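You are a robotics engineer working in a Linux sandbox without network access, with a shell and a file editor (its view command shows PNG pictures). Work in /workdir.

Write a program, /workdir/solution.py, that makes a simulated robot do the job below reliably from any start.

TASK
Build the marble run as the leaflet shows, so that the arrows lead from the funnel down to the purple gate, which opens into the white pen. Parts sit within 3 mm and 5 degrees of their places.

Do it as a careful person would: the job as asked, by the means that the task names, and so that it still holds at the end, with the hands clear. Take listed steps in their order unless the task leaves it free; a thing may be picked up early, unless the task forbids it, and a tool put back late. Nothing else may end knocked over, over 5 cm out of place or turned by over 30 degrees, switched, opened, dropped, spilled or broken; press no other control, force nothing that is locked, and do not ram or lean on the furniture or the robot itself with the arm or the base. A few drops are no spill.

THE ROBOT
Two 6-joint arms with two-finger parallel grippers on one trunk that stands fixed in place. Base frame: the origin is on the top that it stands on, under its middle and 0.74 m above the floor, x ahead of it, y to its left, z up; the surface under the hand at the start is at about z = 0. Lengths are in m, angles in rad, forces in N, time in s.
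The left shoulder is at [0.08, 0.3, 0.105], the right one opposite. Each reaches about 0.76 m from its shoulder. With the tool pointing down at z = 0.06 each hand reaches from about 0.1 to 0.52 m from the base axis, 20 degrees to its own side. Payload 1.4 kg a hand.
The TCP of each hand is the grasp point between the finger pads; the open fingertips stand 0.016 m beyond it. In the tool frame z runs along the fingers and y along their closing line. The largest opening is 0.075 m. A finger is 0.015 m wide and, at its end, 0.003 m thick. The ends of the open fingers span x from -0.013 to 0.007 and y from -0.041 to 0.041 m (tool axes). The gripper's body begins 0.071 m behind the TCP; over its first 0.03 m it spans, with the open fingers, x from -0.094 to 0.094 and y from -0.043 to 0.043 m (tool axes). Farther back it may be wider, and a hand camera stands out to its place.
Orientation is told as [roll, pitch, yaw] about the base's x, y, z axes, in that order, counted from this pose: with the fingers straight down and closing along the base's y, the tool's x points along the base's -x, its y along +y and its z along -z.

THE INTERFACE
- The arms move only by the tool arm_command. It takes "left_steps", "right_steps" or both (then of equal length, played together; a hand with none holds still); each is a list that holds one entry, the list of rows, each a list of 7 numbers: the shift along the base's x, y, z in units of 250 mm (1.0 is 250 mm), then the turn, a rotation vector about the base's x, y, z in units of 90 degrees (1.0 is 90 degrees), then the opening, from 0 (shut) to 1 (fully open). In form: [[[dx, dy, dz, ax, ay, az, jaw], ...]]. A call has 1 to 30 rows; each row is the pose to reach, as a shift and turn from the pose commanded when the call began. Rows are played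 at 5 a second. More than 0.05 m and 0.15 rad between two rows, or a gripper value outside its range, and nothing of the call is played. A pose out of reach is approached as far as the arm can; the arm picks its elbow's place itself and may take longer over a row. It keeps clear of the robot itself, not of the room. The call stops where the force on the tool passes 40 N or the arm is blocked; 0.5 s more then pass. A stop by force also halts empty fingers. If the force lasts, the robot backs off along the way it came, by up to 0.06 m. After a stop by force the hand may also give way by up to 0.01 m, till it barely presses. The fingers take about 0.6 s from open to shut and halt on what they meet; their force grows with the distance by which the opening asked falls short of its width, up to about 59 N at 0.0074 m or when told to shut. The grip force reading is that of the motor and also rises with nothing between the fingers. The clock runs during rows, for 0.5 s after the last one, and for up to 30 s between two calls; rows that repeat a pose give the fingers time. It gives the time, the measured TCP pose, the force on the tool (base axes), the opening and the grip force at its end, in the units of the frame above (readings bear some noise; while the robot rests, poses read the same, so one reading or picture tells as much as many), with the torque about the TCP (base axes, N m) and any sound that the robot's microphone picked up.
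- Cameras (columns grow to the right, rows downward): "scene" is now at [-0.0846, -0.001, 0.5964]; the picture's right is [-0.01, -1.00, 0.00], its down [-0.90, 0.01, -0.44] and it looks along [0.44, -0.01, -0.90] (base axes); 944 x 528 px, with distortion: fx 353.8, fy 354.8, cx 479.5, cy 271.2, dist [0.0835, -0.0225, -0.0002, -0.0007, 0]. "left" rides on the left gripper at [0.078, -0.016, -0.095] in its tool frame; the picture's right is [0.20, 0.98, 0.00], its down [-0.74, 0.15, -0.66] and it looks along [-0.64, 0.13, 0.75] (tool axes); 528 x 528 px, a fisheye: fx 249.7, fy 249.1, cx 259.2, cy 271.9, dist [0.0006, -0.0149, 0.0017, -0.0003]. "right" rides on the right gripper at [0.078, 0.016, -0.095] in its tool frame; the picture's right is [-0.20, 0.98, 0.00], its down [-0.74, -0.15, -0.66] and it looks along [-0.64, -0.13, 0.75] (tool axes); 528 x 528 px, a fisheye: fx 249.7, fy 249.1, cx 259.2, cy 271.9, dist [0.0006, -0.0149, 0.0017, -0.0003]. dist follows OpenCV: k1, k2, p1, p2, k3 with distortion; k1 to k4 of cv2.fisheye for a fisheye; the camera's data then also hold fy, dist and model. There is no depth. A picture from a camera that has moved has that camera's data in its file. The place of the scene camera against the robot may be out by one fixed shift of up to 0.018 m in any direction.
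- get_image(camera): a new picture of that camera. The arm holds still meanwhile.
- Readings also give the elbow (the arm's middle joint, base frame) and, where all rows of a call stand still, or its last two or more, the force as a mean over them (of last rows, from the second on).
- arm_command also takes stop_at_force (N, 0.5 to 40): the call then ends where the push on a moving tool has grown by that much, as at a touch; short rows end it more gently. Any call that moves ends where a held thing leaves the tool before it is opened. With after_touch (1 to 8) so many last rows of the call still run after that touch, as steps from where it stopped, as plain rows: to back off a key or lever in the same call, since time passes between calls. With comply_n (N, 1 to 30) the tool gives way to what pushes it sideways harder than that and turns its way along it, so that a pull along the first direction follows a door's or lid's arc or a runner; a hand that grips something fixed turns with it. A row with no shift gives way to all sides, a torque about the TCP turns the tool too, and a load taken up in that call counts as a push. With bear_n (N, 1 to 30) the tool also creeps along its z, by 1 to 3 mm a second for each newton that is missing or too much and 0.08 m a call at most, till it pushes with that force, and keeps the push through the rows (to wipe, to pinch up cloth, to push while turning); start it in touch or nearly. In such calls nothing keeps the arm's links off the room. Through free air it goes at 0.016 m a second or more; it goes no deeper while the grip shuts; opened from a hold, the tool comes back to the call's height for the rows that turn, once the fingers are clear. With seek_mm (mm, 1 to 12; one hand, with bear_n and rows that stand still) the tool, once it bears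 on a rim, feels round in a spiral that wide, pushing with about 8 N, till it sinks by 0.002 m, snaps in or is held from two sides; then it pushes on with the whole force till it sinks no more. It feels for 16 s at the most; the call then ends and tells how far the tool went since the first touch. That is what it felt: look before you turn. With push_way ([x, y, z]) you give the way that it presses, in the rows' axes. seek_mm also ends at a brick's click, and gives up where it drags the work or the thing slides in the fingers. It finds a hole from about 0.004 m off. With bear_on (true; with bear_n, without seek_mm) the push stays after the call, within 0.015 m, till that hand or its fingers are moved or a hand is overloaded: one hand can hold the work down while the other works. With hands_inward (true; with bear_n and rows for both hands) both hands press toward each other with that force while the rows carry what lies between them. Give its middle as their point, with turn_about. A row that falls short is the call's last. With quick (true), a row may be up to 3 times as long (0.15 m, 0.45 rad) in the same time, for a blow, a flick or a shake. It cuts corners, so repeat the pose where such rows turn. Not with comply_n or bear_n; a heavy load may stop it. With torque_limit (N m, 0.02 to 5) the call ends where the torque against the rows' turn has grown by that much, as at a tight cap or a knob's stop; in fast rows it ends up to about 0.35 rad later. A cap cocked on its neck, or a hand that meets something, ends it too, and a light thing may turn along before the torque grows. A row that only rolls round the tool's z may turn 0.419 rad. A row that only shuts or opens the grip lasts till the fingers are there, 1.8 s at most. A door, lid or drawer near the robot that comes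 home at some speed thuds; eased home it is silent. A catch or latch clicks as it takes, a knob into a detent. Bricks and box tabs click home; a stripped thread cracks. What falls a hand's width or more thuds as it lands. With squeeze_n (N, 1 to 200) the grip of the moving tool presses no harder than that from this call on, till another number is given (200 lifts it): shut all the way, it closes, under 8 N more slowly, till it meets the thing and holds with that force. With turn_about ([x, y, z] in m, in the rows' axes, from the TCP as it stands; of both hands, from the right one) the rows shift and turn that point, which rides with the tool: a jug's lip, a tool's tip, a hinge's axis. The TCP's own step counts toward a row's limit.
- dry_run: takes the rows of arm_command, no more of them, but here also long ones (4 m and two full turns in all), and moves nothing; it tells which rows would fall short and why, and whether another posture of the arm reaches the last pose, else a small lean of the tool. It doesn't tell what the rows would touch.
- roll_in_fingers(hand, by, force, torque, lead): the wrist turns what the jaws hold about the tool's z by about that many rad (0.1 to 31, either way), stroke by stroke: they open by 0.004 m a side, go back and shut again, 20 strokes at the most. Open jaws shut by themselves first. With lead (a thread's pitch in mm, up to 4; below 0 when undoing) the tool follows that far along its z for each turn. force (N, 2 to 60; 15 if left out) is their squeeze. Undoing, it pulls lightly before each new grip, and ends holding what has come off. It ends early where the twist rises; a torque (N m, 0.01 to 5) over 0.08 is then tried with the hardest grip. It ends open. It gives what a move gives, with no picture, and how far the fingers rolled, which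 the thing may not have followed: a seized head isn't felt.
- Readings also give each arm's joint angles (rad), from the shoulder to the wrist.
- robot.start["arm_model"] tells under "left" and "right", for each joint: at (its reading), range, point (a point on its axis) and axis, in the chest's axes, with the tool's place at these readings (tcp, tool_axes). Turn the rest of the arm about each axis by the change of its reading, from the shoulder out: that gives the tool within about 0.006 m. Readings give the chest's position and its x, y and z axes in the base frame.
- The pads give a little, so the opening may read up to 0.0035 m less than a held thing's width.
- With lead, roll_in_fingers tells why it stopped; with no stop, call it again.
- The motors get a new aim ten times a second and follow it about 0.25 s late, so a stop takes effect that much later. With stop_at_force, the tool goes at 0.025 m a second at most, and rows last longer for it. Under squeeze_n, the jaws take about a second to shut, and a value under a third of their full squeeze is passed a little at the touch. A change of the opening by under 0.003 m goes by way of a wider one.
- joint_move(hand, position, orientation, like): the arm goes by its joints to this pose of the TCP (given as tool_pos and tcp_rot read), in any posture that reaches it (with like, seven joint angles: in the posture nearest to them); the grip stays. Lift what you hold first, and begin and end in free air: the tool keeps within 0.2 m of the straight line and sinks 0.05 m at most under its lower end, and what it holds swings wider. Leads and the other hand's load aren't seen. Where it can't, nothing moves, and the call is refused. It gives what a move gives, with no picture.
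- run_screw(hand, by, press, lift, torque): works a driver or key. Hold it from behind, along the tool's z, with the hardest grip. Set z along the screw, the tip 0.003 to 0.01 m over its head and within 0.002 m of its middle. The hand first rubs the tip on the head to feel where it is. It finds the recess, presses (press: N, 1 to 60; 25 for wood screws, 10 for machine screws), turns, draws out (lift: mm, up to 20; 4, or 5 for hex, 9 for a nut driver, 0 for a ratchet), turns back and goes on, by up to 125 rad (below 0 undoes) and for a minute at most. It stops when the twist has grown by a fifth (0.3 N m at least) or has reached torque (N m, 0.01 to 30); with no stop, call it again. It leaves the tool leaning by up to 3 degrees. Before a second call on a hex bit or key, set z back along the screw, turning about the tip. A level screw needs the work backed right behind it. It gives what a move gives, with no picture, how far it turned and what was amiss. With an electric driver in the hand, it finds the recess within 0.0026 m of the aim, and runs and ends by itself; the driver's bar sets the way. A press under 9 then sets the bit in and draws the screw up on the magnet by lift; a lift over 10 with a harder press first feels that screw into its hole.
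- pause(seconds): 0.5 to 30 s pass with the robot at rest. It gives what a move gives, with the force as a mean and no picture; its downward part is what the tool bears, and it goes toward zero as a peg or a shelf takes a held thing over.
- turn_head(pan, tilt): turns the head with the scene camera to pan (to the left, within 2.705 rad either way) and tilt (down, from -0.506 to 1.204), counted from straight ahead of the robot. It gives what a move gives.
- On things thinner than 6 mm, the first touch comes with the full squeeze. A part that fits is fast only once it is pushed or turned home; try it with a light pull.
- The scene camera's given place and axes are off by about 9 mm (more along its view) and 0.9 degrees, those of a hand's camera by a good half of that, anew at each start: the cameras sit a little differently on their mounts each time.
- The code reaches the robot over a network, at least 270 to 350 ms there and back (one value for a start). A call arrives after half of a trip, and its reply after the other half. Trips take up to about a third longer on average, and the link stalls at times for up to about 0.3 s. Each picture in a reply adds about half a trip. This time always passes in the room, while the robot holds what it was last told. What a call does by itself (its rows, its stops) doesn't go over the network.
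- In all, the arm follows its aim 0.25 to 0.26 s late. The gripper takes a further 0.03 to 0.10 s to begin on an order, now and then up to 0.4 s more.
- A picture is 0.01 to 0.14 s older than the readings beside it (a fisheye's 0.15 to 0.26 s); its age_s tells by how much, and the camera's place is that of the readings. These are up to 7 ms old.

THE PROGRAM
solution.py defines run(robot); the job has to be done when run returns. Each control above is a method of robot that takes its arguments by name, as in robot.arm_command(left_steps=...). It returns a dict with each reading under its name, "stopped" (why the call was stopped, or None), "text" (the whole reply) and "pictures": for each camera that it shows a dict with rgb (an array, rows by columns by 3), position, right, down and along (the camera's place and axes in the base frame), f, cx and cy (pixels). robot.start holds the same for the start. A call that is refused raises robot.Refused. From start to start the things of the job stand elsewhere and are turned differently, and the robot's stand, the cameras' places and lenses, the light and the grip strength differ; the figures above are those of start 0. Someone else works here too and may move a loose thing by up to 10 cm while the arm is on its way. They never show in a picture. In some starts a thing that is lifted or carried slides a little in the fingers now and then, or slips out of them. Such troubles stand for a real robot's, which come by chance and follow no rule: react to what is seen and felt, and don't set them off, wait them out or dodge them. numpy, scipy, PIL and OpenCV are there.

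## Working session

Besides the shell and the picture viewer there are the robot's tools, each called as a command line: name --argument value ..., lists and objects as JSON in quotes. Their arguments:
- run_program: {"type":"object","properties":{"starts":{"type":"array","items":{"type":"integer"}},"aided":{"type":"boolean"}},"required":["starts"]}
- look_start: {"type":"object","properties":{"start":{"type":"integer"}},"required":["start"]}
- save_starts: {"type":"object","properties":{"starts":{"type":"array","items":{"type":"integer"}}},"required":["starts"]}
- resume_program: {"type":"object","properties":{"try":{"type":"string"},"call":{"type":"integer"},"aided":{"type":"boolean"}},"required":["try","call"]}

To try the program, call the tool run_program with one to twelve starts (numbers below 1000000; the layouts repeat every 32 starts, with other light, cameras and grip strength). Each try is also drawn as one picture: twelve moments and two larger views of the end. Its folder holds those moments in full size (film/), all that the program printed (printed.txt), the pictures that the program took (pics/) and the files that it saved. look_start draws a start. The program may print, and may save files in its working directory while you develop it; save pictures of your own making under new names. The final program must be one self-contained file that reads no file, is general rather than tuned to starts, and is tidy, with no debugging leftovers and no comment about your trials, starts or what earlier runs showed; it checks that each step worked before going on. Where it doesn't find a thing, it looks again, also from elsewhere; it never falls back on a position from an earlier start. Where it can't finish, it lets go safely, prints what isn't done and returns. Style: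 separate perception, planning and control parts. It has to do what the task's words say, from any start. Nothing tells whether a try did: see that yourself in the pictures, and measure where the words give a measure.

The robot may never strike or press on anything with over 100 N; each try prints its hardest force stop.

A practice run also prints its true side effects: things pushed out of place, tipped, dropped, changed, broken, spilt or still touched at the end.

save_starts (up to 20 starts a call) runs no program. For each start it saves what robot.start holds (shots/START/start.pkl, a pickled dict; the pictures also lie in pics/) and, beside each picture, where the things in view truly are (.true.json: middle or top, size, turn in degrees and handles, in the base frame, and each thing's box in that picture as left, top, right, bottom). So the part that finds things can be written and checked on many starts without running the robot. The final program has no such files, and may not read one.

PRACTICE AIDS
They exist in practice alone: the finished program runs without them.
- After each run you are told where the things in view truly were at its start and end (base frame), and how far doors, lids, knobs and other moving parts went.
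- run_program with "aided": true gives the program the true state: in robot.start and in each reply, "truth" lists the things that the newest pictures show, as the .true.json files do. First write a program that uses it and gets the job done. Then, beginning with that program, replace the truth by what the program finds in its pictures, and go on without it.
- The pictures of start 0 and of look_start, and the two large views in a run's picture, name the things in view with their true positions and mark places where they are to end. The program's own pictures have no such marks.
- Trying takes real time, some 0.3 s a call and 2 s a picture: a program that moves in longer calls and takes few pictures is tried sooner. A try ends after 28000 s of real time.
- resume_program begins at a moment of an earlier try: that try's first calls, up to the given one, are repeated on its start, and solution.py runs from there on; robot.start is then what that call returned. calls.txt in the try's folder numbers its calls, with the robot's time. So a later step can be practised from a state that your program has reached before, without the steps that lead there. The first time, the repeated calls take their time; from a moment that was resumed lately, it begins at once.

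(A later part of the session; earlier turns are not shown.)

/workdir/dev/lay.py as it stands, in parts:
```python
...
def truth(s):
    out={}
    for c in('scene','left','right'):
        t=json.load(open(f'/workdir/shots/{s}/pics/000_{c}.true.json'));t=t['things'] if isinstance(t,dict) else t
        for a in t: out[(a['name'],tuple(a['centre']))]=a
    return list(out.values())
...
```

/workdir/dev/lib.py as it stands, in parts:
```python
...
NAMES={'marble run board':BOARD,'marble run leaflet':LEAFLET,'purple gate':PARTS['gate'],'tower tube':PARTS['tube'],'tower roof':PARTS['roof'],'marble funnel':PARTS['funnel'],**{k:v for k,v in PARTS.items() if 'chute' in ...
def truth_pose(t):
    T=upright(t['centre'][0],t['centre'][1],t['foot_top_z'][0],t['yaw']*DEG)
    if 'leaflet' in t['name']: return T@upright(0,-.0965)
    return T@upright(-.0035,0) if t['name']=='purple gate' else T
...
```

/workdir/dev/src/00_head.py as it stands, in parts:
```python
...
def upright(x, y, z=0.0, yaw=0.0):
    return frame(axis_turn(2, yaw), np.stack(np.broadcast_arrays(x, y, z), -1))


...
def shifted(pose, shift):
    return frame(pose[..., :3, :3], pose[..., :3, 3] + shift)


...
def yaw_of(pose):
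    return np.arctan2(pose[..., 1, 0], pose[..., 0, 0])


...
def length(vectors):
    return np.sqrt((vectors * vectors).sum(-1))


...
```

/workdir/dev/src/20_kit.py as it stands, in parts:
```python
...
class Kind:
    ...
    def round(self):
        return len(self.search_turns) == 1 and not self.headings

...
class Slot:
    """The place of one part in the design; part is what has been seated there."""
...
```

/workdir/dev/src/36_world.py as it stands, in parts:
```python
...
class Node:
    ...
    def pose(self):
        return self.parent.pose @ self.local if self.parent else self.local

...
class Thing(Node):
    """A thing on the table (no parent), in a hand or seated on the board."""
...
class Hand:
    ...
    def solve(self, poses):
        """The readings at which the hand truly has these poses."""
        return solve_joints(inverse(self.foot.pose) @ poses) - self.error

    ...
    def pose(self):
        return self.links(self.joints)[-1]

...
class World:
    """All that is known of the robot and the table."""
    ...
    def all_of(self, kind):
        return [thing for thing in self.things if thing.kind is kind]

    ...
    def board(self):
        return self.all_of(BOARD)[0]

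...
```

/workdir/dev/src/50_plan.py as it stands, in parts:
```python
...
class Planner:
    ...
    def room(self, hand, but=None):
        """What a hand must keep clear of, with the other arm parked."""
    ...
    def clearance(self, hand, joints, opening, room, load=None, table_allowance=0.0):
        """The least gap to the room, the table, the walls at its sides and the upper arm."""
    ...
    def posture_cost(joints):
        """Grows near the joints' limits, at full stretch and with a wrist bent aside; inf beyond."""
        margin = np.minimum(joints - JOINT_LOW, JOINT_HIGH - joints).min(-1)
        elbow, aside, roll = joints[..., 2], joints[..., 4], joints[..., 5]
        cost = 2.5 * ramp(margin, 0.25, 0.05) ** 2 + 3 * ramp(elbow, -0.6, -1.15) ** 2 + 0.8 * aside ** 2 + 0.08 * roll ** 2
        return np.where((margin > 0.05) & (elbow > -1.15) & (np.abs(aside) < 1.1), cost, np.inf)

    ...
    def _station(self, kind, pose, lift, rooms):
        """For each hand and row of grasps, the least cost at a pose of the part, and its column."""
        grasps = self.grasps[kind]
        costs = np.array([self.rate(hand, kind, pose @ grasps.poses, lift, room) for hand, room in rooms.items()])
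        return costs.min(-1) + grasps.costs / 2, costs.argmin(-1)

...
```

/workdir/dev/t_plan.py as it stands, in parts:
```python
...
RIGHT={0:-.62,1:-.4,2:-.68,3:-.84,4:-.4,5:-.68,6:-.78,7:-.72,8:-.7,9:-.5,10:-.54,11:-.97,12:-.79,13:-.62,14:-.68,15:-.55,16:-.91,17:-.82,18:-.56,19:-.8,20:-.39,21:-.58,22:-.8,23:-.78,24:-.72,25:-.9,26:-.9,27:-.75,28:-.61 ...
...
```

```bash
cd /workdir/dev; cat src/50_plan.py; cat lib.py t_plan.py t_find.py base.py; cat ../solution.py
```

```text
# ======================================================================================
# Planning
# ======================================================================================

TILTS = np.arange(-30, 61, 10) * DEG  # about the closing line; positive lowers the camera
PAD = 4 * MM                          # the middle of the pads lies this far beyond the TCP
BACK_OFF = frame(place=(0, 0, 60 * MM))
TABLE_LIFT = 55 * MM
TOWER_LIFT = 34 * MM


def grasp_pose(yaw, tilt, height, along=0.0):
    """A hand pose in a thing's axes, with the pads' middle on the thing's middle line."""
    return upright(along, 0, height, yaw) @ frame(axis_turn(1, -np.asarray(tilt))) @ frame(place=(0, 0, PAD))


def finger_balls(opening):
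    return np.concatenate([(FINGER_BALLS + [0, opening / 2, 0, 0]) * [1, side, 1, 1] for side in (1, -1)])


class Grasps:
    """The ways to hold a kind of part. Those in one row differ only by a turn that the part does not show."""

    def __init__(self, kind):
        if kind.round:
            rows = [(np.arange(24) * 15 * DEG, tilt, 0, 0) for tilt in TILTS]
        elif len(kind.sockets) == 2:
            rows = [([yaw], tilt, along * MM, abs(along) / 30) for yaw in (0, np.pi) for tilt in TILTS
                    for along in (0, -18, 18)]
        else:
            rows = [([yaw * DEG], tilt, 0, 0.7 * (abs(yaw) < 90)) for yaw in (-22, 0, 22, 158, 180, 202) for tilt in TILTS]
        self.poses = np.array([grasp_pose(np.array(yaws), tilt, kind.grip_height, along) for yaws, tilt, along, _ in rows])
        self.costs = np.array([cost + 1.5 * (tilt - 15 * DEG) ** 2 for _, tilt, _, cost in rows])


@dataclass
class Move:
    """One carry: a hand takes a thing with a grasp and sets it down at goal, in a slot or on the table."""
    hand: Hand
    thing: Thing
    grasp: np.ndarray
    goal: np.ndarray
    slot: Slot
    cost: float


class Planner:
    RELAY_COST = 3.0      # of setting a part down and taking it anew
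    PATH_MARGINS = (28 * MM, 16 * MM, 8 * MM)
    LEVERS = np.array([0.45, 0.45, 0.35, 0.25, 0.2, 0.12])  # travel of the hand per rad of each joint

    def __init__(self, world):
        self.world = world
        self.grasps = {kind: Grasps(kind) for kind in PARTS.values()}
        self.failures = []  # hand and pose of grasps that did not work

    def room(self, hand, but=None):
        """What a hand must keep clear of, with the other arm parked."""
        room = Room([(thing.kind.blocks, thing.pose) for thing in self.world.things
                     if thing is not but and not isinstance(thing.parent, Hand)])
        for block in ROBOT_BLOCKS:
            room.add([block])
        for other in self.world.hands.values():
            if other is not hand:
                room.add([(x, y, 0, 0, r, z - r, z + r) for x, y, z, r in self.balls(other, PARKED, FULL_OPENING) / MM])
        return room

    @staticmethod
    def balls(hand, joints, opening, load=None):
        """Balls (..., n, 4) that cover the arm, then the hand, its fingers and its load."""
        links = hand.links(joints)
        own = [HAND_BALLS, [np.r_[carry(hand.camera.local, CAMERA_BALL[None, :3])[0], CAMERA_BALL[3]]], finger_balls(opening)]
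        if load:
            skin = load.kind.shape.points
            own.append(np.pad(carry(load.local, skin[::len(skin) // 45]), ((0, 0), (0, 1))))
        own = np.concatenate(own)
        centres = np.concatenate([carry(links[..., joint, :, :], np.array([place])) for joint, place, _ in ARM_BALLS]
                                 + [carry(links[..., -1, :, :], own[:, :3])], -2)
        radii = np.r_[[radius for _, _, radius in ARM_BALLS], own[:, 3]]
        return np.concatenate([centres, np.broadcast_to(radii[:, None], centres.shape[:-1] + (1,))], -1)

    def clearance(self, hand, joints, opening, room, load=None, table_allowance=0.0):
        """The least gap to the room, the table, the walls at its sides and the upper arm."""
        balls = self.balls(hand, joints, opening, load)
        centres, radii = balls[..., :3], balls[..., 3]
        right, left = self.world.table_y
        gaps = np.minimum.reduce([room.gaps(centres, radii), centres[..., 1] - radii - right,
                                  left + 0.15 - centres[..., 1] - radii,
                                  centres[..., 2] - radii + table_allowance * (radii < 6 * MM)])
        shoulder, elbow = (hand.links(joints)[..., joint, None, :3, 3] for joint in (1, 2))
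        reach, way = centres[..., len(ARM_BALLS):, :] - shoulder, elbow - shoulder
        share = np.clip((reach * way).sum(-1) / (way * way).sum(-1), 0, 1)
        own = length(reach - share[..., None] * way) - radii[..., len(ARM_BALLS):] - UPPER_ARM_RADIUS
        return np.minimum(gaps.min(-1), own.min(-1))

    @staticmethod
    def posture_cost(joints):
        """Grows near the joints' limits, at full stretch and with a wrist bent aside; inf beyond."""
        margin = np.minimum(joints - JOINT_LOW, JOINT_HIGH - joints).min(-1)
        elbow, aside, roll = joints[..., 2], joints[..., 4], joints[..., 5]
        cost = 2.5 * ramp(margin, 0.25, 0.05) ** 2 + 3 * ramp(elbow, -0.6, -1.15) ** 2 + 0.8 * aside ** 2 + 0.08 * roll ** 2
        return np.where((margin > 0.05) & (elbow > -1.15) & (np.abs(aside) < 1.1), cost, np.inf)

    def rate(self, hand, kind, holds, lift, room):
        """The cost of each hand pose as a place to take or leave a part, with the ways in and out."""
        halfway = frame(place=BACK_OFF[:3, 3] / 2)
        joints = hand.solve(np.stack([holds, holds @ halfway, holds @ BACK_OFF, shifted(holds, lift * UP)]))
        costs = self.posture_cost(joints).max(0)
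        usable = np.isfinite(costs)
        if usable.any():
            gaps = self.clearance(hand, joints[:, usable], kind.opening, room, table_allowance=13 * MM).min(0)
            costs[usable] += np.where(gaps > 2 * MM, 5 * ramp(gaps, 18 * MM, 2 * MM) ** 2, np.inf)
        for failed_hand, failed in self.failures:
            alike = (length(holds[..., :3, 3] - failed[:3, 3]) < 12 * MM) & (
                np.abs(holds[..., :3, :3] - failed[:3, :3]).max((-1, -2)) < 0.3)
            costs += 2.0 * (alike & (failed_hand is hand))
        return costs

    def _station(self, kind, pose, lift, rooms):
        """For each hand and row of grasps, the least cost at a pose of the part, and its column."""
        grasps = self.grasps[kind]
        costs = np.array([self.rate(hand, kind, pose @ grasps.poses, lift, room) for hand, room in rooms.items()])
        return costs.min(-1) + grasps.costs / 2, costs.argmin(-1)

    def _free_spots(self, thing):
        """Poses on the table, clear of everything else, where a part may be set down in passing."""
        kind, (right, left) = thing.kind, self.world.table_y
        room = self.room(self.world.hands["left"], thing)
        turns = [0] if kind.round else np.arange(12) * 30 * DEG
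        x, y, turn = np.array(list(itertools.product(
            np.arange(0.12, 0.5, 0.04), np.arange(max(right + 0.12, -0.6), min(left - 0.12, 0.6), 0.04), turns))).T
        spots = upright(x, y, 0, turn)
        gaps = room.gaps(carry(spots, kind.shape.points[::len(kind.shape.points) // 40])).min(1)
        costs = 2 * ramp(gaps, 45 * MM, 15 * MM)
        order = np.argsort(costs + 2.5 * np.abs(y) + np.random.default_rng(0).uniform(0, 1, len(spots)))
        order = order[gaps[order] > 15 * MM][:60 if kind.round else 240]
        return spots[order], costs[order]

    def _plan_for(self, thing, slot, with_relay):
        kind, grasps = thing.kind, self.grasps[thing.kind].poses
        rooms = {hand: self.room(hand, thing) for hand in self.world.hands.values()}
        take, take_columns = self._station(kind, thing.pose, TABLE_LIFT, rooms)
        goals = [self.world.board.pose @ slot.on_board]
        stations = [self._station(kind, goals[0], TOWER_LIFT, rooms)]
        onward = stations[0][0][None]
        if with_relay:
            spots, spot_costs = self._free_spots(thing)
            goals += list(spots)
            stations += [self._station(kind, spot, TABLE_LIFT, rooms) for spot in spots]
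            at_spot = np.array([costs for costs, _ in stations[1:]]).reshape((-1,) + take.shape)
            for _ in range(2):
                remaining = (at_spot + onward.min(0)).min((1, 2)) + spot_costs + self.RELAY_COST
                onward = np.concatenate([onward[:1], at_spot + remaining[:, None, None]])
        total = take + onward
        goal, side, row = np.unravel_index(total.argmin(), total.shape)
        grasp = grasps[row, take_columns[side, row]]
        leave = goals[goal] @ grasps[row, stations[goal][1][side, row]]
        return Move(list(rooms)[side], thing, grasp, leave @ inverse(grasp), None if goal else slot, total.min())

    def next_move(self, slots):
        """The best carry toward filling one of the slots, or None."""
        pairs = [(thing, slot) for slot in slots for thing in self.world.all_of(slot.kind) if thing.parent is None]
        moves = [self._plan_for(thing, slot, False) for thing, slot in pairs]
        if min((move.cost for move in moves), default=0) > self.RELAY_COST + 2.5:
            moves += [self._plan_for(thing, slot, True) for thing, slot in pairs]
        return min((move for move in moves if np.isfinite(move.cost)), key=lambda move: move.cost, default=None)

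    def goal_for_held(self, hand, thing, goal, lift):
        """The goal, turned as suits best if the part is round, for the part as it now lies in the hand."""
        turns = np.arange(24) * 15 * DEG if thing.kind.round else np.zeros(1)
        goals = goal @ upright(0, 0, 0, turns)
        costs = self.rate(hand, thing.kind, goals @ inverse(thing.local), lift, self.room(hand, thing))
        costs += 0.3 * (turns != 0)
        return goals[costs.argmin()] if np.isfinite(costs.min()) else None

    def vantage(self, hand, point, distance, margin, earlier=()):
        """Joints from which the hand's camera sees a point, if possible from a new side; or None."""
        yaw, tilt, back = np.array(list(itertools.product(
            np.arange(24) * 15 * DEG, np.arange(-10, 61, 10) * DEG, distance * np.array([1, 1.4, 2, 3])))).T
        poses = frame(place=point) @ grasp_pose(yaw, tilt, 0.0) @ upright(-0.15 * back, 0, back)
        joints = hand.solve(poses)
        costs = self.posture_cost(joints) + back / distance + (tilt + 10 * DEG) ** 2
        usable = np.isfinite(costs)
        costs[usable] += np.where(self.clearance(hand, joints[usable], FULL_OPENING, self.room(hand)) > margin, 0, np.inf)
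        sides = unit((poses @ hand.camera.local)[:, :3, 3] - point)
        for eye in earlier:
            costs += 4 * ramp(length(sides - unit(eye - point)), 0.8, 0.0)
        return joints[costs.argmin()] if np.isfinite(costs.min()) else None

    def route(self, hand, goal, opening, load=None):
        """Rows of joints that lead the arm to goal clear of everything; or None."""
        room = self.room(hand, load)
        ends = np.array([hand.joints, goal])
        end_gaps, end_places = self.clearance(hand, ends, opening, room, load), hand.links(ends)[:, -1, :3, 3]

        def leg(start, end):
            joints = np.linspace(start, end, 2 + int(np.abs(end - start) @ self.LEVERS / 0.008))
            from_ends = length(hand.links(joints)[:, -1, None, :3, 3] - end_places)
            return joints, self.clearance(hand, joints, opening, room, load), (end_gaps + 0.15 * from_ends).min(1)

        nodes = self._waypoints(hand, ends)
        nodes = np.r_[ends, nodes[self.clearance(hand, nodes, opening, room, load) > np.minimum(end_gaps.min(), 0.02)]]
        legs = {}
        for margin in self.PATH_MARGINS:
            lengths = length((nodes[:, None] - nodes) * self.LEVERS) + 0.05
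            for _ in range(150):
                previous = dijkstra(lengths, indices=1, return_predecessors=True)[1]
                if previous[0] < 0:
                    break
                path = [0]
                while path[-1] != 1:
                    path.append(previous[path[-1]])
                for pair in zip(path, path[1:]):
                    if pair not in legs:
                        legs[pair] = leg(*nodes[list(pair)])
                    _, gaps, at_hand = legs[pair]
                    if (gaps < np.minimum(margin, at_hand) - 3 * MM).any():
                        lengths[pair] = lengths[pair[::-1]] = 0
                        break
                else:
                    return np.concatenate([self._paced(hand, *legs[pair][:2]) for pair in zip(path, path[1:])])
        return None

    def _waypoints(self, hand, ends):
        """Postures above the two ends, between them and scattered about."""
        poses = hand.links(ends)[:, -1]
        raised = [hand.solve(shifted(poses, height * UP)) for height in (0.04, 0.09, 0.16)]
        raised += [hand.solve(poses @ frame(place=(0, 0, back))) for back in (0.05, 0.11)]
        raised += [ends + share * (PARKED - ends) * [0, 1, 1, 1, 1, 0] for share in (0.15, 0.3, 0.55, 1.0)]
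        random = np.random.default_rng(0)
        between = ends[0] + random.uniform(0, 1, (50, 1)) * (ends[1] - ends[0])
        between += random.uniform(0, 0.7, (50, 1)) * (PARKED - between) * [0, 1, 1, 1, 1, 0] + random.normal(0, 0.15, (50, 6))
        nodes = np.concatenate(raised + [np.mean(raised, 1), between, [PARKED]])
        return nodes[np.minimum(nodes - JOINT_LOW, JOINT_HIGH - nodes).min(1) > 0.03]

    def _paced(self, hand, joints, gaps):
        """Thins a leg out to rows: short ones near things and at its ends, where the lagging arm cuts corners."""
        poses = hand.links(joints)[:, -1]
        travel = length(np.diff(carry(poses, MM * np.array([[0, 0, 0], [-90, 0, 90], [90, 0, 90]])), axis=0)).max(1)
        turn = Rotation.from_matrix(poses[1:, :3, :3] @ np.swapaxes(poses[:-1, :3, :3], 1, 2)).magnitude()
        done = np.cumsum(travel)
        stride = np.minimum.reduce([0.010 + 0.6 * np.maximum(gaps[1:], 0), 0.016 + 0.7 * np.minimum(done, done[-1] - done)])
        time = np.r_[0, np.cumsum(np.maximum(travel / np.minimum(stride, 0.044), turn / 0.13) + 1e-9)]
        shares = np.interp(np.linspace(0, time[-1], 2 + int(time[-1]))[1:], time, np.linspace(0, 1, len(joints)))
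        return joints[0] + shares[:, None] * (joints[-1] - joints[0])


import sys,json,pickle,time,glob,os;sys.path.insert(0,'/workdir/dev')
os.environ.setdefault('OPENBLAS_NUM_THREADS','1')
for _f in sorted(glob.glob('/workdir/dev/src/*.py')): exec(compile(open(_f).read(),_f,'exec'))
np.set_printoptions(precision=2,suppress=True,linewidth=170)
from lay import truth
NAMES={'marble run board':BOARD,'marble run leaflet':LEAFLET,'purple gate':PARTS['gate'],'tower tube':PARTS['tube'],'tower roof':PARTS['roof'],'marble funnel':PARTS['funnel'],**{k:v for k,v in PARTS.items() if 'chute' in k}}
def truth_pose(t):
    T=upright(t['centre'][0],t['centre'][1],t['foot_top_z'][0],t['yaw']*DEG)
    if 'leaflet' in t['name']: return T@upright(0,-.0965)
    return T@upright(-.0035,0) if t['name']=='purple gate' else T
def draw(world,sight,scale=2,things=None):
    pic=sight.picture;bodies=world.bodies(sight.camera);B=outline(pic,bodies,range(len(bodies)-pic.fisheye));X=B.seen_from([b[1] for b in bodies]);px=pic.project(X)
    im=cv2.resize(np.clip(pic.rgb[...,::-1]*170,0,255).astype(np.uint8),None,fx=scale,fy=scale,interpolation=cv2.INTER_CUBIC)
    if len(B):
      off,q=find_edges(pic,B,px,np.full(len(B),3.))
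      for p,o,w in zip(px,off,q): cv2.circle(im,tuple(((p+.5)*scale*16-8).astype(int).tolist()),int(5*scale),(0,255,0) if w>.25 and abs(o)<1.5 else (255,0,255),-1,cv2.LINE_AA,4)
    return np.ascontiguousarray(im[::-1,::-1]) if pic.fisheye else im
from lib import *
RIGHT={0:-.62,1:-.4,2:-.68,3:-.84,4:-.4,5:-.68,6:-.78,7:-.72,8:-.7,9:-.5,10:-.54,11:-.97,12:-.79,13:-.62,14:-.68,15:-.55,16:-.91,17:-.82,18:-.56,19:-.8,20:-.39,21:-.58,22:-.8,23:-.78,24:-.72,25:-.9,26:-.9,27:-.75,28:-.61,29:-.81,30:-.67,31:-.62}
for s in map(int,sys.argv[1:]):
    st=pickle.load(open(f'/workdir/shots/{s}/start.pkl','rb'));w=World(st);w.table_y=(RIGHT[s],RIGHT[s]+1.33);t0=time.time()
    w.things=[Thing(w.belief,NAMES[t['name']],truth_pose(t)) for t in truth(s) if t['name'] in NAMES]
    if not w.all_of(LEAFLET): w.things.append(Thing(w.belief,LEAFLET,upright(.525,RIGHT[s]+.67,0,-np.pi/2)))
    p=Planner(w);log=[];rows=0
    for h in w.hands.values(): h.joints=PARKED.copy()
    for k,step in enumerate(DESIGN):
        slots=[Slot(PARTS[n],k,pegs) for n,pegs in step]
        while slots:
            m=p.next_move(slots)
            if m is None:
                log.append('FAIL:'+str(slots[0]));sl=slots.pop(0);c=[t for t in w.all_of(sl.kind) if t.parent is None]
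                if c: c[0].attach(w.board,sl.on_board,np.zeros(6))
                continue
            h,t=m.hand,m.thing;hold=t.pose@m.grasp;tilt=np.arctan2(m.grasp[2,0],m.grasp[2,2])/DEG
            r=p.route(h,h.solve(hold@BACK_OFF),t.kind.opening);bad='!a' if r is None else '';rows+=len(r) if r is not None else 0
            h.joints=h.solve(shifted(hold,TABLE_LIFT*UP));t.attach(h,inverse(m.grasp),np.zeros(6));leave=m.goal@m.grasp
            r=p.route(h,h.solve(shifted(leave,(TOWER_LIFT if m.slot else TABLE_LIFT)*UP)),t.kind.grip_width,t);bad+='!b' if r is None else '';rows+=len(r) if r is not None else 0
            h.joints=h.solve(leave@BACK_OFF)
            if m.slot: t.attach(w.board,m.slot.on_board,np.zeros(6));slots.remove(m.slot)
            else: t.attach(None,m.goal,np.zeros(6))
            log.append(f"{t.kind.name[:2]}{h.name[0].upper()}{tilt:.0f}{'' if m.slot else '>'}{'' if m.cost<4 else '(%.0f)'%m.cost}{bad}")
            if len(log)>40: slots=[]
    print(s,' '.join(log),rows,round(time.time()-t0),flush=True)
from lib import *
import re
src=open('/workdir/dev/src/36_world.py').read()
for s in map(int,sys.argv[1:]):
    st=pickle.load(open(f'/workdir/shots/{s}/start.pkl','rb'));w=World(st);t0=time.time()
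    sight=w.take_in('scene',st['pictures']['scene']);w.table_y=table_edges(sight.picture,inverse(sight.camera.pose))
    for kind,n in [(BOARD,1),(LEAFLET,1)]+[(k,{'tube':6,'roof':2}.get(k.name,1)) for k in PARTS.values()]:
        for p in w.search(sight,kind,(0.0,.7),w.table_y)[:n]: w.things.append(Thing(w.belief,kind,p))
    w.fit(sight);m={t:w.judge_heading(sight,t) for t in w.things if t.kind.headings}
    T=[(NAMES[t['name']],truth_pose(t)) for t in truth(s) if t['name'] in NAMES];errs=[];msg=''
    for t in w.things:
        c=[p for k,p in T if k is t.kind]
        if not c: continue
        p=min(c,key=lambda p:length(p[:3,3]-t.pose[:3,3]));d=(t.pose[:3,3]-p[:3,3])[:2]/MM;dy=wrap(yaw_of(t.pose)-yaw_of(p))/DEG
        if t.kind is LEAFLET: msg+=f' leaf{d.round()}{dy:.0f}';continue
        if length(d)>35: msg+=f' FALSE:{t.kind.name}{t.pose[:2,3]}({sight.support[t]:.2f})'
        else: errs.append(d)
        if not t.kind.round and abs(dy)>(20 if t.kind.name=='gate' else 4): msg+=f' yaw:{t.kind.name[:5]} {dy:.0f}({m.get(t,0):.0f})'
        if not sight.confirms(t): msg+=f' weak:{t.kind.name[:5]}({sight.support[t]:.2f})'
    print(s,'edges',np.round(w.table_y,2),len(errs),np.mean(errs,0).round(),np.std(errs,0).round(1),msg,round(time.time()-t0,1))
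    cv2.imwrite(f'/workdir/v/f{s}.jpg',draw(w,sight,1))
import numpy as np, pickle
from scipy.spatial.transform import Rotation as Ro
SIDE={'left':1.,'right':-1.}
FLIP=np.diag([-1.,1.,-1.])
def Rx(a): c,s=np.cos(a),np.sin(a); return np.array([[1,0,0],[0,c,-s],[0,s,c]])
def Ry(a): c,s=np.cos(a),np.sin(a); return np.array([[c,0,s],[0,1,0],[-s,0,c]])
def Rz(a): c,s=np.cos(a),np.sin(a); return np.array([[c,-s,0],[s,c,0],[0,0,1]])
def T_(R,p):
    T=np.eye(4);T[:3,:3]=R;T[:3,3]=p;return T
def canon(h,q):
    s=SIDE[h]; return np.array([-s*q[0],q[1],q[3]-np.pi/2,q[4]-np.pi/2,s*(q[5]-np.pi/2),s*q[6]])
def fk(h,a):
    R=Rz(a[0]);p=np.array([.06,.3*SIDE[h],.105])+R@[.02,0,0]
    R=R@Ry(a[1]);p=p+R@[0,0,.264]
    R=R@Ry(a[2]);p=p+R@[.245,0,.06]
    R=R@Ry(a[3]);p=p+R@[0,0,-.074]
    R=R@Rx(a[4])@Rz(a[5]);p=p+R@[-.044,0,-.1663]
    return T_(R,p)
def ik(h,T):
    G=T[:3,:3];W=T[:3,3]+G@[.044,0,.1663]-[.06,.3*SIDE[h],.105]
    a0=np.arctan2(W[1],W[0]);M=Rz(-a0)@G
    a4=-np.arcsin(M[1,2]);phi=np.arctan2(M[0,2],M[2,2]);a5=np.arctan2(M[1,0],M[1,1])
    x=np.hypot(W[0],W[1])-.02+.074*np.sin(phi);z=W[2]+.074*np.cos(phi)
    l1=.264;l2=np.hypot(.245,.06);d2=x*x+z*z
    c=(d2-l1*l1-l2*l2)/(2*l1*l2)
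    if abs(c)>1: return None
    e=np.arccos(c);a1=np.arctan2(x,z)-np.arctan2(l2*np.sin(e),l1+l2*c);a2=e-np.arctan2(.245,.06)
    return np.array([a0,a1,a2,phi-a1-a2,a4,a5])
LO=np.array([-2.58,-1.535,.035-np.pi/2,-1.535-np.pi/2,-1.535,-2.059]);HI=np.array([2.58,2.059,3.054-np.pi/2,1.535-np.pi/2,1.535,2.059])
def ok(a): return a is not None and (a>LO).all() and (a<HI).all()
def reading(r,h): return T_(Ro.from_euler('xyz',r[h+'_tcp_rot']).as_matrix(),r[h+'_tool_pos'])
def pose(p,yaw=0,tilt=0,side=0): return T_(Rz(yaw)@Ry(-tilt)@Rx(side),p)
def radial(h,p): return np.arctan2(p[1]-.3*SIDE[h],p[0]-.06)
class Bot:
    def __init__(s,robot):
        s.r=robot;s.last=robot.start;s.log=[];s.cmd={};s.jaw={'left':1.,'right':1.}
    def rec(s,kind,r,**k):
        if 'time' in r: s.last=r
        d={a:b for a,b in r.items() if a!='pictures'}
        s.log.append(dict(kind=kind,r=d,cmd={h:T.copy() for h,T in s.cmd.items()},jaw=dict(s.jaw),**k))
        return r
    def jm(s,h,T):
        r=s.r.joint_move(hand=h,position=T[:3,3].tolist(),orientation=Ro.from_matrix(T[:3,:3]).as_euler('xyz').tolist())
        s.cmd[h]=T.copy();return s.rec('jm',r,h=h)
    def rows(s,h,Ts,jaw=None,**k):
        C=s.cmd[h]
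        if jaw is not None: s.jaw[h]=jaw
        rows=[list((T[:3,3]-C[:3,3])/.25)+list(Ro.from_matrix(T[:3,:3]@C[:3,:3].T).as_rotvec()/(np.pi/2))+[s.jaw[h]] for T in Ts]
        r=s.r.arm_command(**{h+'_steps':[[[float(x) for x in w] for w in rows]]},**k)
        s.cmd[h]=Ts[-1].copy()
        if r['stopped'] or 'out of reach' in r['text']: print('!!',r['stopped'],[l for l in r['text'].split('\n') if 'reach' in l])
        return s.rec('rows',r,h=h,Ts=Ts,k=k)
    def line(s,h,T,jaw=None,step=.04,hold=0,**k):
        C=s.cmd[h];rv=Ro.from_matrix(T[:3,:3]@C[:3,:3].T).as_rotvec();d=T[:3,3]-C[:3,3]
        n=int(max(1,np.ceil(np.linalg.norm(d)/step),np.ceil(np.linalg.norm(rv)/.13)))
        Ts=[T_(Ro.from_rotvec(rv*i/n).as_matrix()@C[:3,:3],C[:3,3]+d*i/n) for i in range(1,n+1)]+[T]*hold
        for i in range(0,len(Ts),30): r=s.rows(h,Ts[i:i+30],jaw,**k)
        return r
    def go(s,h,T,jaw=None,**k):
        a=ik(h,s.cmd[h]);b=ik(h,T)
        if not ok(b): print('not reachable',T[:3,3],b);return None
        n=1
        while True:
            Ts=[fk(h,a+(b-a)*i/n) for i in range(n+1)]
            if all(np.linalg.norm(A[:3,3]-B[:3,3])<.048 and Ro.from_matrix(A[:3,:3]@B[:3,:3].T).magnitude()<.145 for A,B in zip(Ts,Ts[1:])): break
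            n+=1
        Ts=Ts[1:]
        for i in range(0,len(Ts),30): r=s.rows(h,Ts[i:i+30],jaw,**k)
        return r
    def img(s,c,tag=''):
        r=s.r.get_image(camera=c);s.rec('img',r,cam=c,pic=r['pictures'][c],tag=tag,read={k:v for k,v in s.last.items() if k!='pictures'});return r['pictures'][c]
    def save(s): pickle.dump(s.log,open('log.pkl','wb'))
import sys,time; sys.path.insert(0,'/workdir/dev')
from base import *
np.set_printoptions(precision=1,suppress=True,linewidth=170)
def run(robot):
    b=Bot(robot)
    try: go(b)
    finally: b.save()
def at(h,x,y,z,tilt=0,roll=0,side=0):
    return pose([x,y,z],radial(h,[x,y]),tilt,side)@T_(Rz(roll),[0,0,0])
def go(b):
    b.cmd={h:reading(b.last,h) for h in SIDE}
    for h in SIDE:
        b.jm(h,reading(b.last,h))
        b.go(h,fk(h,[0,-.5,-.35,-.25,0,0]))
    b.rec('head',b.r.turn_head(pan=0,tilt=1.0)); b.img('scene')
    for h in SIDE: b.img(h)
    h='right'
    for tilt,roll,side in((0,0,0),(.5,0,0),(.2,0,.35)):
        b.go(h,at(h,.33,-.22,.08,tilt,roll,side),jaw=0)
        for z in(.025,.015,.01,.005,0,-.005,-.01): b.line(h,at(h,.33,-.22,z,tilt,roll,side),hold=1,step=.02)
        for dx,dy in((.01,0),(-.01,0),(0,.01),(0,-.01)): b.line(h,at(h,.33+dx,-.22+dy,-.01,tilt,roll,side),hold=1)
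        b.line(h,at(h,.33,-.22,.08,tilt,roll,side))
    b.go(h,at(h,.33,-.22,.04))
    r=b.line(h,at(h,.33,-.22,-.04),step=.005,stop_at_force=8);print(r['text'][:600]);print(r[h+'_tool_pos'],r[h+'_force'])
    r=b.r.arm_command(right_steps=[[[0,0,0,0,0,0,0]]]);print(r[h+'_tool_pos'],r[h+'_force'])
    r=b.r.arm_command(right_steps=[[[0,0,.16,0,0,0,0]]*2]);print(r[h+'_tool_pos'],r[h+'_force'],r[h+'_tcp_rot'])
```

```bash
cd /workdir/dev; (python3 t_plan.py 1 2 3 4 5 6 7 8 9 10 11 12 13 14 15 16 > /tmp/p1.txt &  python3 t_plan.py 17 18 19 20 21 22 23 24 25 26 27 28 29 30 31 > /tmp/p2.txt; wait); cat /tmp/p1.txt /tmp/p2.txt
```

```text
1 gaL0 tuL10 tuL10 tuL20 blL10 tuL20 FAIL:green chute on A-B in storey 3 tuL30 yeL20(5) tuR10> tuL30 reL10> reL30 roL40 roL40 fuL40 541 13
2 tuL0 tuL0 gaR0 tuR20 blR10 tuL20 grL20 tuR30 yeR10> yeL40 reL40(5) FAIL:tube on A in storey 5 fuR40 roL40 roR40 477 7
3 tuR0 tuR0 gaR10 tuR10 blR-10 tuR20 grL10> grR20 tuL30 yeR20 tuR40 reR20>(5) reL40 fuR40 roR40 roL10>(4) roR40 587 12
4 gaL0 tuL10 tuL10 tuL10 blL10 tuL30 FAIL:green chute on A-B in storey 3 tuL30 yeL-10>(5) yeL30 tuR20> tuL30 reL0> reL30 fuL40 roL40 roL40 555 14
5 gaR0 tuR0 tuR0 tuL20 blR10 tuL20 grL10> grR20 tuL30 yeL40 tuR30 reL40 roR40 roL40 fuR50 450 6
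6 gaR0 tuR10 tuR20 tuR20 blR20 tuR20 FAIL:green chute on A-B in storey 3 yeR30 tuR30 tuL40 reL40 fuR40 roR40 roR40 411 6
7 gaR10 tuR10 tuL20 tuL20 blR20 tuR20 grL40 tuR30 yeR30 tuL30 reL40 fuR40 roR40 roL40 457 4
8 tuL10 tuR10 gaR0(4) tuL20 blR20 tuL20 grR30 yeR30 tuL40 reL10>(4) reL40 FAIL:tube on A in storey 5 fuR40 roL40 roL40 450 8
9 tuL0 tuL0 gaR10> gaL10 tuL10 blR10> blL20 tuL20 grL30 tuL30 yeL10> yeR40 tuR30 reL30 roL40 roL40 fuR20>(4) fuL50 564 11
10 tuL10 tuL10 gaR30 tuL10 blL30 tuL20 grL-20 tuR40 yeR10>(5) yeL40 reL30 tuL0> tuL30 roL40 fuR50 roR40 495 7
11 tuR10 tuR10 FAIL:gate on C in storey 1 tuR20 blR10 tuR30 FAIL:green chute on A-B in storey 3 tuR20 yeR10> yeR30 tuR50(5) reL10> reR30 fuR40 roR40 roR40 480 12
12 tuR0 tuR10 gaR0 tuL20 blR10 tuR20 grL-10 tuL30 yeR10> yeL30 tuR40 reL10> reR30 fuR40 roL40 roR40 512 8
13 tuL10 gaR30 tuR20 tuL20 blL40 tuL20 FAIL:green chute on A-B in storey 3 tuR30 yeR0> yeR40 tuL30 reL30 roL40 roR40 fuR50 442 7
14 tuR0 tuR20 gaR-20>(6) gaR10 tuR20 blR10 tuL20 grL40 tuL30 yeR20> yeL30 tuR30 reL10> reR30 fuR40 roR40 roL40 507 10
15 gaL10 tuL0 tuL10 tuL20 blR40 grL30 tuL20 tuR40 yeR20> yeL30 tuR10> tuL30 FAIL:red chute on B-C in storey 5 roL40 fuR50 roR10> roL40 478 14
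16 tuR0 tuR10 gaR0 tuR10 blR10 tuR30 grL10> grR20 tuL40 FAIL:yellow chute on C-A in storey 4 tuL40 reL10>(6) reR40 fuR40 roR40 roL40 482 9
17 gaR0 tuR10 tuR10 tuR20 blR10 tuR20 grL-10>(6) grL40 tuR30 yeR30>(6) yeR20 tuR40 reR40 fuR40 roR40 roL0> roR40 523 10
18 gaR20 tuL10 tuL10 tuL20 blL40 tuL20 grL30>(5) grL30 tuL30 yeR40 tuL30 reL30 roL40 fuL50 roR40 511 8
19 tuR10 tuR20 FAIL:gate on C in storey 1 tuR20 blR10 tuR30 grL10>(4) grR40 yeR20 tuR-30 tuL50(5) reR40(6) fuR40 roR40 roR40 443 11
20 gaL0 tuL0 tuL10 tuL20 blR30> blL10 tuL20 grL10>(4) grR40 FAIL:yellow chute on C-A in storey 4 FAIL:tube on B in storey 4 tuL40 reL10>(6) reL40 roR20> roL40 FAIL:roof on A in storey 6 FAIL:funnel on B in storey 6 416 25
21 tuL10 tuL10 gaR10 tuR20 blR10 tuL20 grL20> grR20 tuR20 yeR10> yeL30 tuL40 reL10> reL30 fuR40 roL40 roR40 512 9
22 gaR0 tuR0 tuL20 tuR20 blR10> blL20 tuR20 grL20> grR20 tuR30 yeR10> yeL30 tuR40 reL40 roL40 roR40 fuR50 525 7
23 tuR0 tuR10 gaR10>(4) gaR10 tuR20 blR10 tuR30 grL30> grR20 tuR20 FAIL:yellow chute on C-A in storey 4 tuL10> tuR30 reL10> reR40 fuR40 roR40 roR40 493 16
24 tuL10 tuL10 gaR20 tuL20 blR-10> blL20 tuR20 grL30> grR20 yeR10> yeL30 FAIL:tube on B in storey 4 reL30 FAIL:tube on A in storey 5 fuR40 roR40 roL40 483 14
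25 tuR0 tuR10 gaR-10 tuR20 blR10 tuR20 grL40 tuR30 yeR20 tuR30 FAIL:red chute on B-C in storey 5 fuR40 roR40 roL40 431 5
26 gaR-10 tuR10 tuR10 tuR20 blR10 tuR30 FAIL:green chute on A-B in storey 3 yeR20 tuL10> tuR30 reL10> reR40 FAIL:tube on A in storey 5 fuR40 roR40 roL0> roR40 436 14
27 tuR0 tuR10 gaR-20>(6) gaR10 tuR20 blR10> blR10 tuL30 grR40 tuR30 yeR-30>(7) yeL40 reR30 tuR50(5) fuR50 roR40 roL0> roR40 576 13
28 tuL10 tuL20 gaL30 tuL20 blL40 tuL30 grL10> grR40 tuL30 yeR10> yeL30 tuR10> tuL30 reL0> reL30 fuR50 roR40 roL0> roL40 560 20
29 gaR10 tuR0 tuR10 tuR10 blR10 tuR20 grR40 tuL30 yeR10> yeL30 tuL40 reL40 roR40 fuR50 roL30>(4) roR40 499 9
30 gaR10 tuR10 tuL10 tuL20 blR10 tuL20 grL30 tuR30 yeR30 reL30 tuL40 fuR40 roL40 roR40 428 5
31 gaR10 tuL10 tuR20 tuL20 blR10> blL20 tuL20 grL40 tuR30 FAIL:yellow chute on C-A in storey 4 tuR50(5) reL10> reL30 fuR40 roL40 roL40 494 10
```

View /workdir/runs/008_start1/pics/001_scene.png

```text
The path /workdir/runs/008_start1/pics/001_scene.png does not exist. Please provide a valid path.
```

```bash
cd /workdir/dev; ls ../runs/008_start1/pics; cat > t_why.py <<'E'
from lib import *
exec(open('t_plan.py').read().split('\n')[1])
for s in range(32):
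    st=pickle.load(open(f'/workdir/shots/{s}/start.pkl','rb'));w=World(st);w.table_y=(RIGHT[s],RIGHT[s]+1.33)
    w.things=[Thing(w.belief,NAMES[t['name']],truth_pose(t)) for t in truth(s) if t['name'] in NAMES]
    if not w.all_of(LEAFLET): w.things.append(Thing(w.belief,LEAFLET,upright(.525,RIGHT[s]+.67,0,-np.pi/2)))
    p=Planner(w)
    for t in w.things:
        if t.kind not in p.grasps: continue
        rooms={h:p.room(h,t) for h in w.hands.values()}
        c,_=p._station(t.kind,t.pose,TABLE_LIFT,rooms)
        if np.isfinite(c).any(): continue
        msg=''
        for h in w.hands.values():
            holds=(t.pose@p.grasps[t.kind].poses).reshape(-1,4,4)
            J=h.solve(holds);a=np.isfinite(p.posture_cost(J))
            J2=h.solve(np.stack([holds@BACK_OFF,shifted(holds,TABLE_LIFT*UP)]));b=np.isfinite(p.posture_cost(J2)).all(0)&a
            if np.isfinite(J).all(-1).any():
                g=p.clearance(h,J[b],t.kind.opening,rooms[h],table_allowance=.013).max()/MM if b.any() else np.nan
                msg+=f' {h.name}: r={length(t.pose[:2,3]-ARM_FOOT[h.name][:2]):.3f} ik{np.isfinite(J).all(-1).sum()} post{a.sum()} in/out{b.sum()} gap{g:.0f}'
        print(s,t.kind.name,t.pose[:2,3].round(3),round(yaw_of(t.pose)/DEG),msg)
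E
python3 t_why.py
```

```text
000_left.json
000_left.png
000_right.json
000_right.png
000_scene.json
000_scene.png
007_scene.json
007_scene.png
008_left.json
008_left.png
009_right.json
009_right.png
2 tube [0.56 0.21] 91  left: r=0.503 ik132 post80 in/out55 gap-4 right: r=0.710 ik3 post3 in/out0 gapnan
6 green chute [0.57 0.23] 69  left: r=0.518 ik25 post21 in/out0 gapnan
11 gate [ 0.15 -0.33] -165  right: r=0.100 ik60 post31 in/out23 gap-6
13 green chute [0.53 0.29] -166  left: r=0.467 ik37 post19 in/out17 gap-4
16 yellow chute [ 0.52 -0.63] -109 
19 gate [ 0.58 -0.39] -39  right: r=0.526 ik27 post15 in/out12 gap-15
24 tube [0.14 0.3 ] 4  left: r=0.085 ik240 post131 in/out83 gap-0 right: r=0.607 ik32 post20 in/out17 gap-12
26 tube [ 0.58 -0.72] -108  right: r=0.667 ik14 post9 in/out5 gap-19
31 yellow chute [ 0.53 -0.38] -98  right: r=0.476 ik58 post46 in/out0 gapnan
```

```bash
cd /workdir/dev; cat > t_why2.py <<'E'
from lib import *
exec(open('t_plan.py').read().split('\n')[1])
for s in range(32):
    st=pickle.load(open(f'/workdir/shots/{s}/start.pkl','rb'));w=World(st);w.table_y=(RIGHT[s],RIGHT[s]+1.33)
    w.things=[Thing(w.belief,NAMES[t['name']],truth_pose(t)) for t in truth(s) if t['name'] in NAMES and NAMES[t['name']] in(BOARD,LEAFLET)]
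    if not w.all_of(LEAFLET): w.things.append(Thing(w.belief,LEAFLET,upright(.525,RIGHT[s]+.67,0,-np.pi/2)))
    p=Planner(w);out=[]
    for k,step in enumerate(DESIGN):
      for n,pegs in step:
        sl=Slot(PARTS[n],k,pegs);kind=sl.kind;P=w.board.pose@sl.on_board
        rooms={h:p.room(h) for h in w.hands.values()}
        c,_=p._station(kind,P,TOWER_LIFT,rooms)
        if c.min()>3:
          msg=f'  {sl} {P[:2,3].round(3)} {yaw_of(P)/DEG:.0f} cost {c.min():.1f}'
          for h in w.hands.values():
            holds=(P@p.grasps[kind].poses).reshape(-1,4,4)
            J=h.solve(holds);a=np.isfinite(p.posture_cost(J))
            J2=h.solve(np.stack([holds@BACK_OFF,shifted(holds,TOWER_LIFT*UP)]));b=np.isfinite(p.posture_cost(J2)).all(0)&a
            if np.isfinite(J).all(-1).any():
                g=p.clearance(h,J[b],kind.opening,rooms[h],table_allowance=.013).max()/MM if b.any() else np.nan
                msg+=f' {h.name}: r={length(P[:2,3]-ARM_FOOT[h.name][:2]):.3f} ik{np.isfinite(J).all(-1).sum()} post{a.sum()} in/out{b.sum()} gap{g:.0f}'
          out.append(msg)
        t=Thing(w.belief,kind,P);w.things.append(t)
    L=w.all_of(LEAFLET)[0].pose
    print(s,'board',w.board.pose[:2,3].round(3),round(yaw_of(w.board.pose)/DEG),'leaf',L[:2,3].round(2),round(yaw_of(L)/DEG));[print(o) for o in out]
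E
python3 t_why2.py
```

```text
0 board [0.41 0.01] -90 leaf [0.52 0.05] -90
1 board [0.35 0.3 ] -86 leaf [0.51 0.31] -93
  green chute on A-B in storey 3 [0.41 0.31] -86 cost inf left: r=0.351 ik60 post45 in/out0 gapnan
2 board [0.24 0.02] 17 leaf [ 0.52 -0.01] -90
3 board [ 0.33 -0.18] 76 leaf [ 0.47 -0.19] -90
4 board [0.33 0.28] -85 leaf [0.53 0.27] -89
  green chute on A-B in storey 3 [0.39 0.29] -85 cost inf left: r=0.329 ik60 post47 in/out0 gapnan right: r=0.675 ik1 post0 in/out0 gapnan
5 board [ 0.21 -0.06] -180 leaf [ 0.52 -0.01] -90
6 board [ 0.36 -0.11] -96 leaf [ 0.52 -0.15] -91
7 board [ 0.38 -0.04] -82 leaf [ 0.52 -0.05] -90
8 board [ 0.35 -0.03] -90 leaf [ 0.52 -0.03] -90
9 board [0.3  0.18] 92 leaf [0.52 0.17] -90
10 board [0.34 0.13] -88 leaf [0.52 0.13] -90
11 board [ 0.33 -0.29] -78 leaf [ 0.52 -0.3 ] -90
12 board [ 0.26 -0.11] -7 leaf [ 0.52 -0.2 ] -89
13 board [0.38 0.03] -83 leaf [0.52 0.05] -90
14 board [ 0.28 -0.04] -177 leaf [ 0.52 -0.01] -90
15 board [0.37 0.19] 178 leaf [0.51 0.12] -90
16 board [ 0.31 -0.21] 10 leaf [ 0.52 -0.25] -94
17 board [ 0.37 -0.15] -80 leaf [ 0.51 -0.12] -91
18 board [0.35 0.12] -90 leaf [0.51 0.14] -82
19 board [ 0.39 -0.14] -93 leaf [ 0.52 -0.13] -90
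20 board [0.25 0.27] 90 leaf [0.52 0.28] -90
  yellow chute on C-A in storey 4 [0.25 0.23] -150 cost 3.1 left: r=0.201 ik60 post29 in/out0 gapnan right: r=0.559 ik11 post7 in/out6 gap25
  tube on B in storey 4 [0.19 0.33] 90 cost inf left: r=0.132 ik240 post31 in/out1 gap-4 right: r=0.642 ik5 post5 in/out3 gap3
  funnel on B in storey 6 [0.19 0.33] 90 cost inf left: r=0.132 ik240 post6 in/out0 gapnan
21 board [0.23 0.07] -140 leaf [0.52 0.09] -90
22 board [ 0.23 -0.12] -176 leaf [ 0.52 -0.15] -86
23 board [ 0.38 -0.17] 179 leaf [ 0.53 -0.13] -90
24 board [ 0.32 -0.03] 36 leaf [ 0.52 -0.05] -90
25 board [ 0.28 -0.19] -91 leaf [ 0.52 -0.25] -91
26 board [ 0.39 -0.25] -94 leaf [ 0.52 -0.23] -90
  green chute on A-B in storey 3 [ 0.45 -0.25] -94 cost inf right: r=0.389 ik60 post37 in/out0 gapnan
27 board [ 0.32 -0.14] 170 leaf [ 0.52 -0.08] -86
28 board [0.38 0.06] -104 leaf [0.52 0.06] -90
29 board [ 0.23 -0.09] -170 leaf [ 0.53 -0.13] -90
30 board [ 0.29 -0.03] -93 leaf [0.52 0.  ] -90
31 board [0.37 0.03] -95 leaf [0.52 0.05] -90
```

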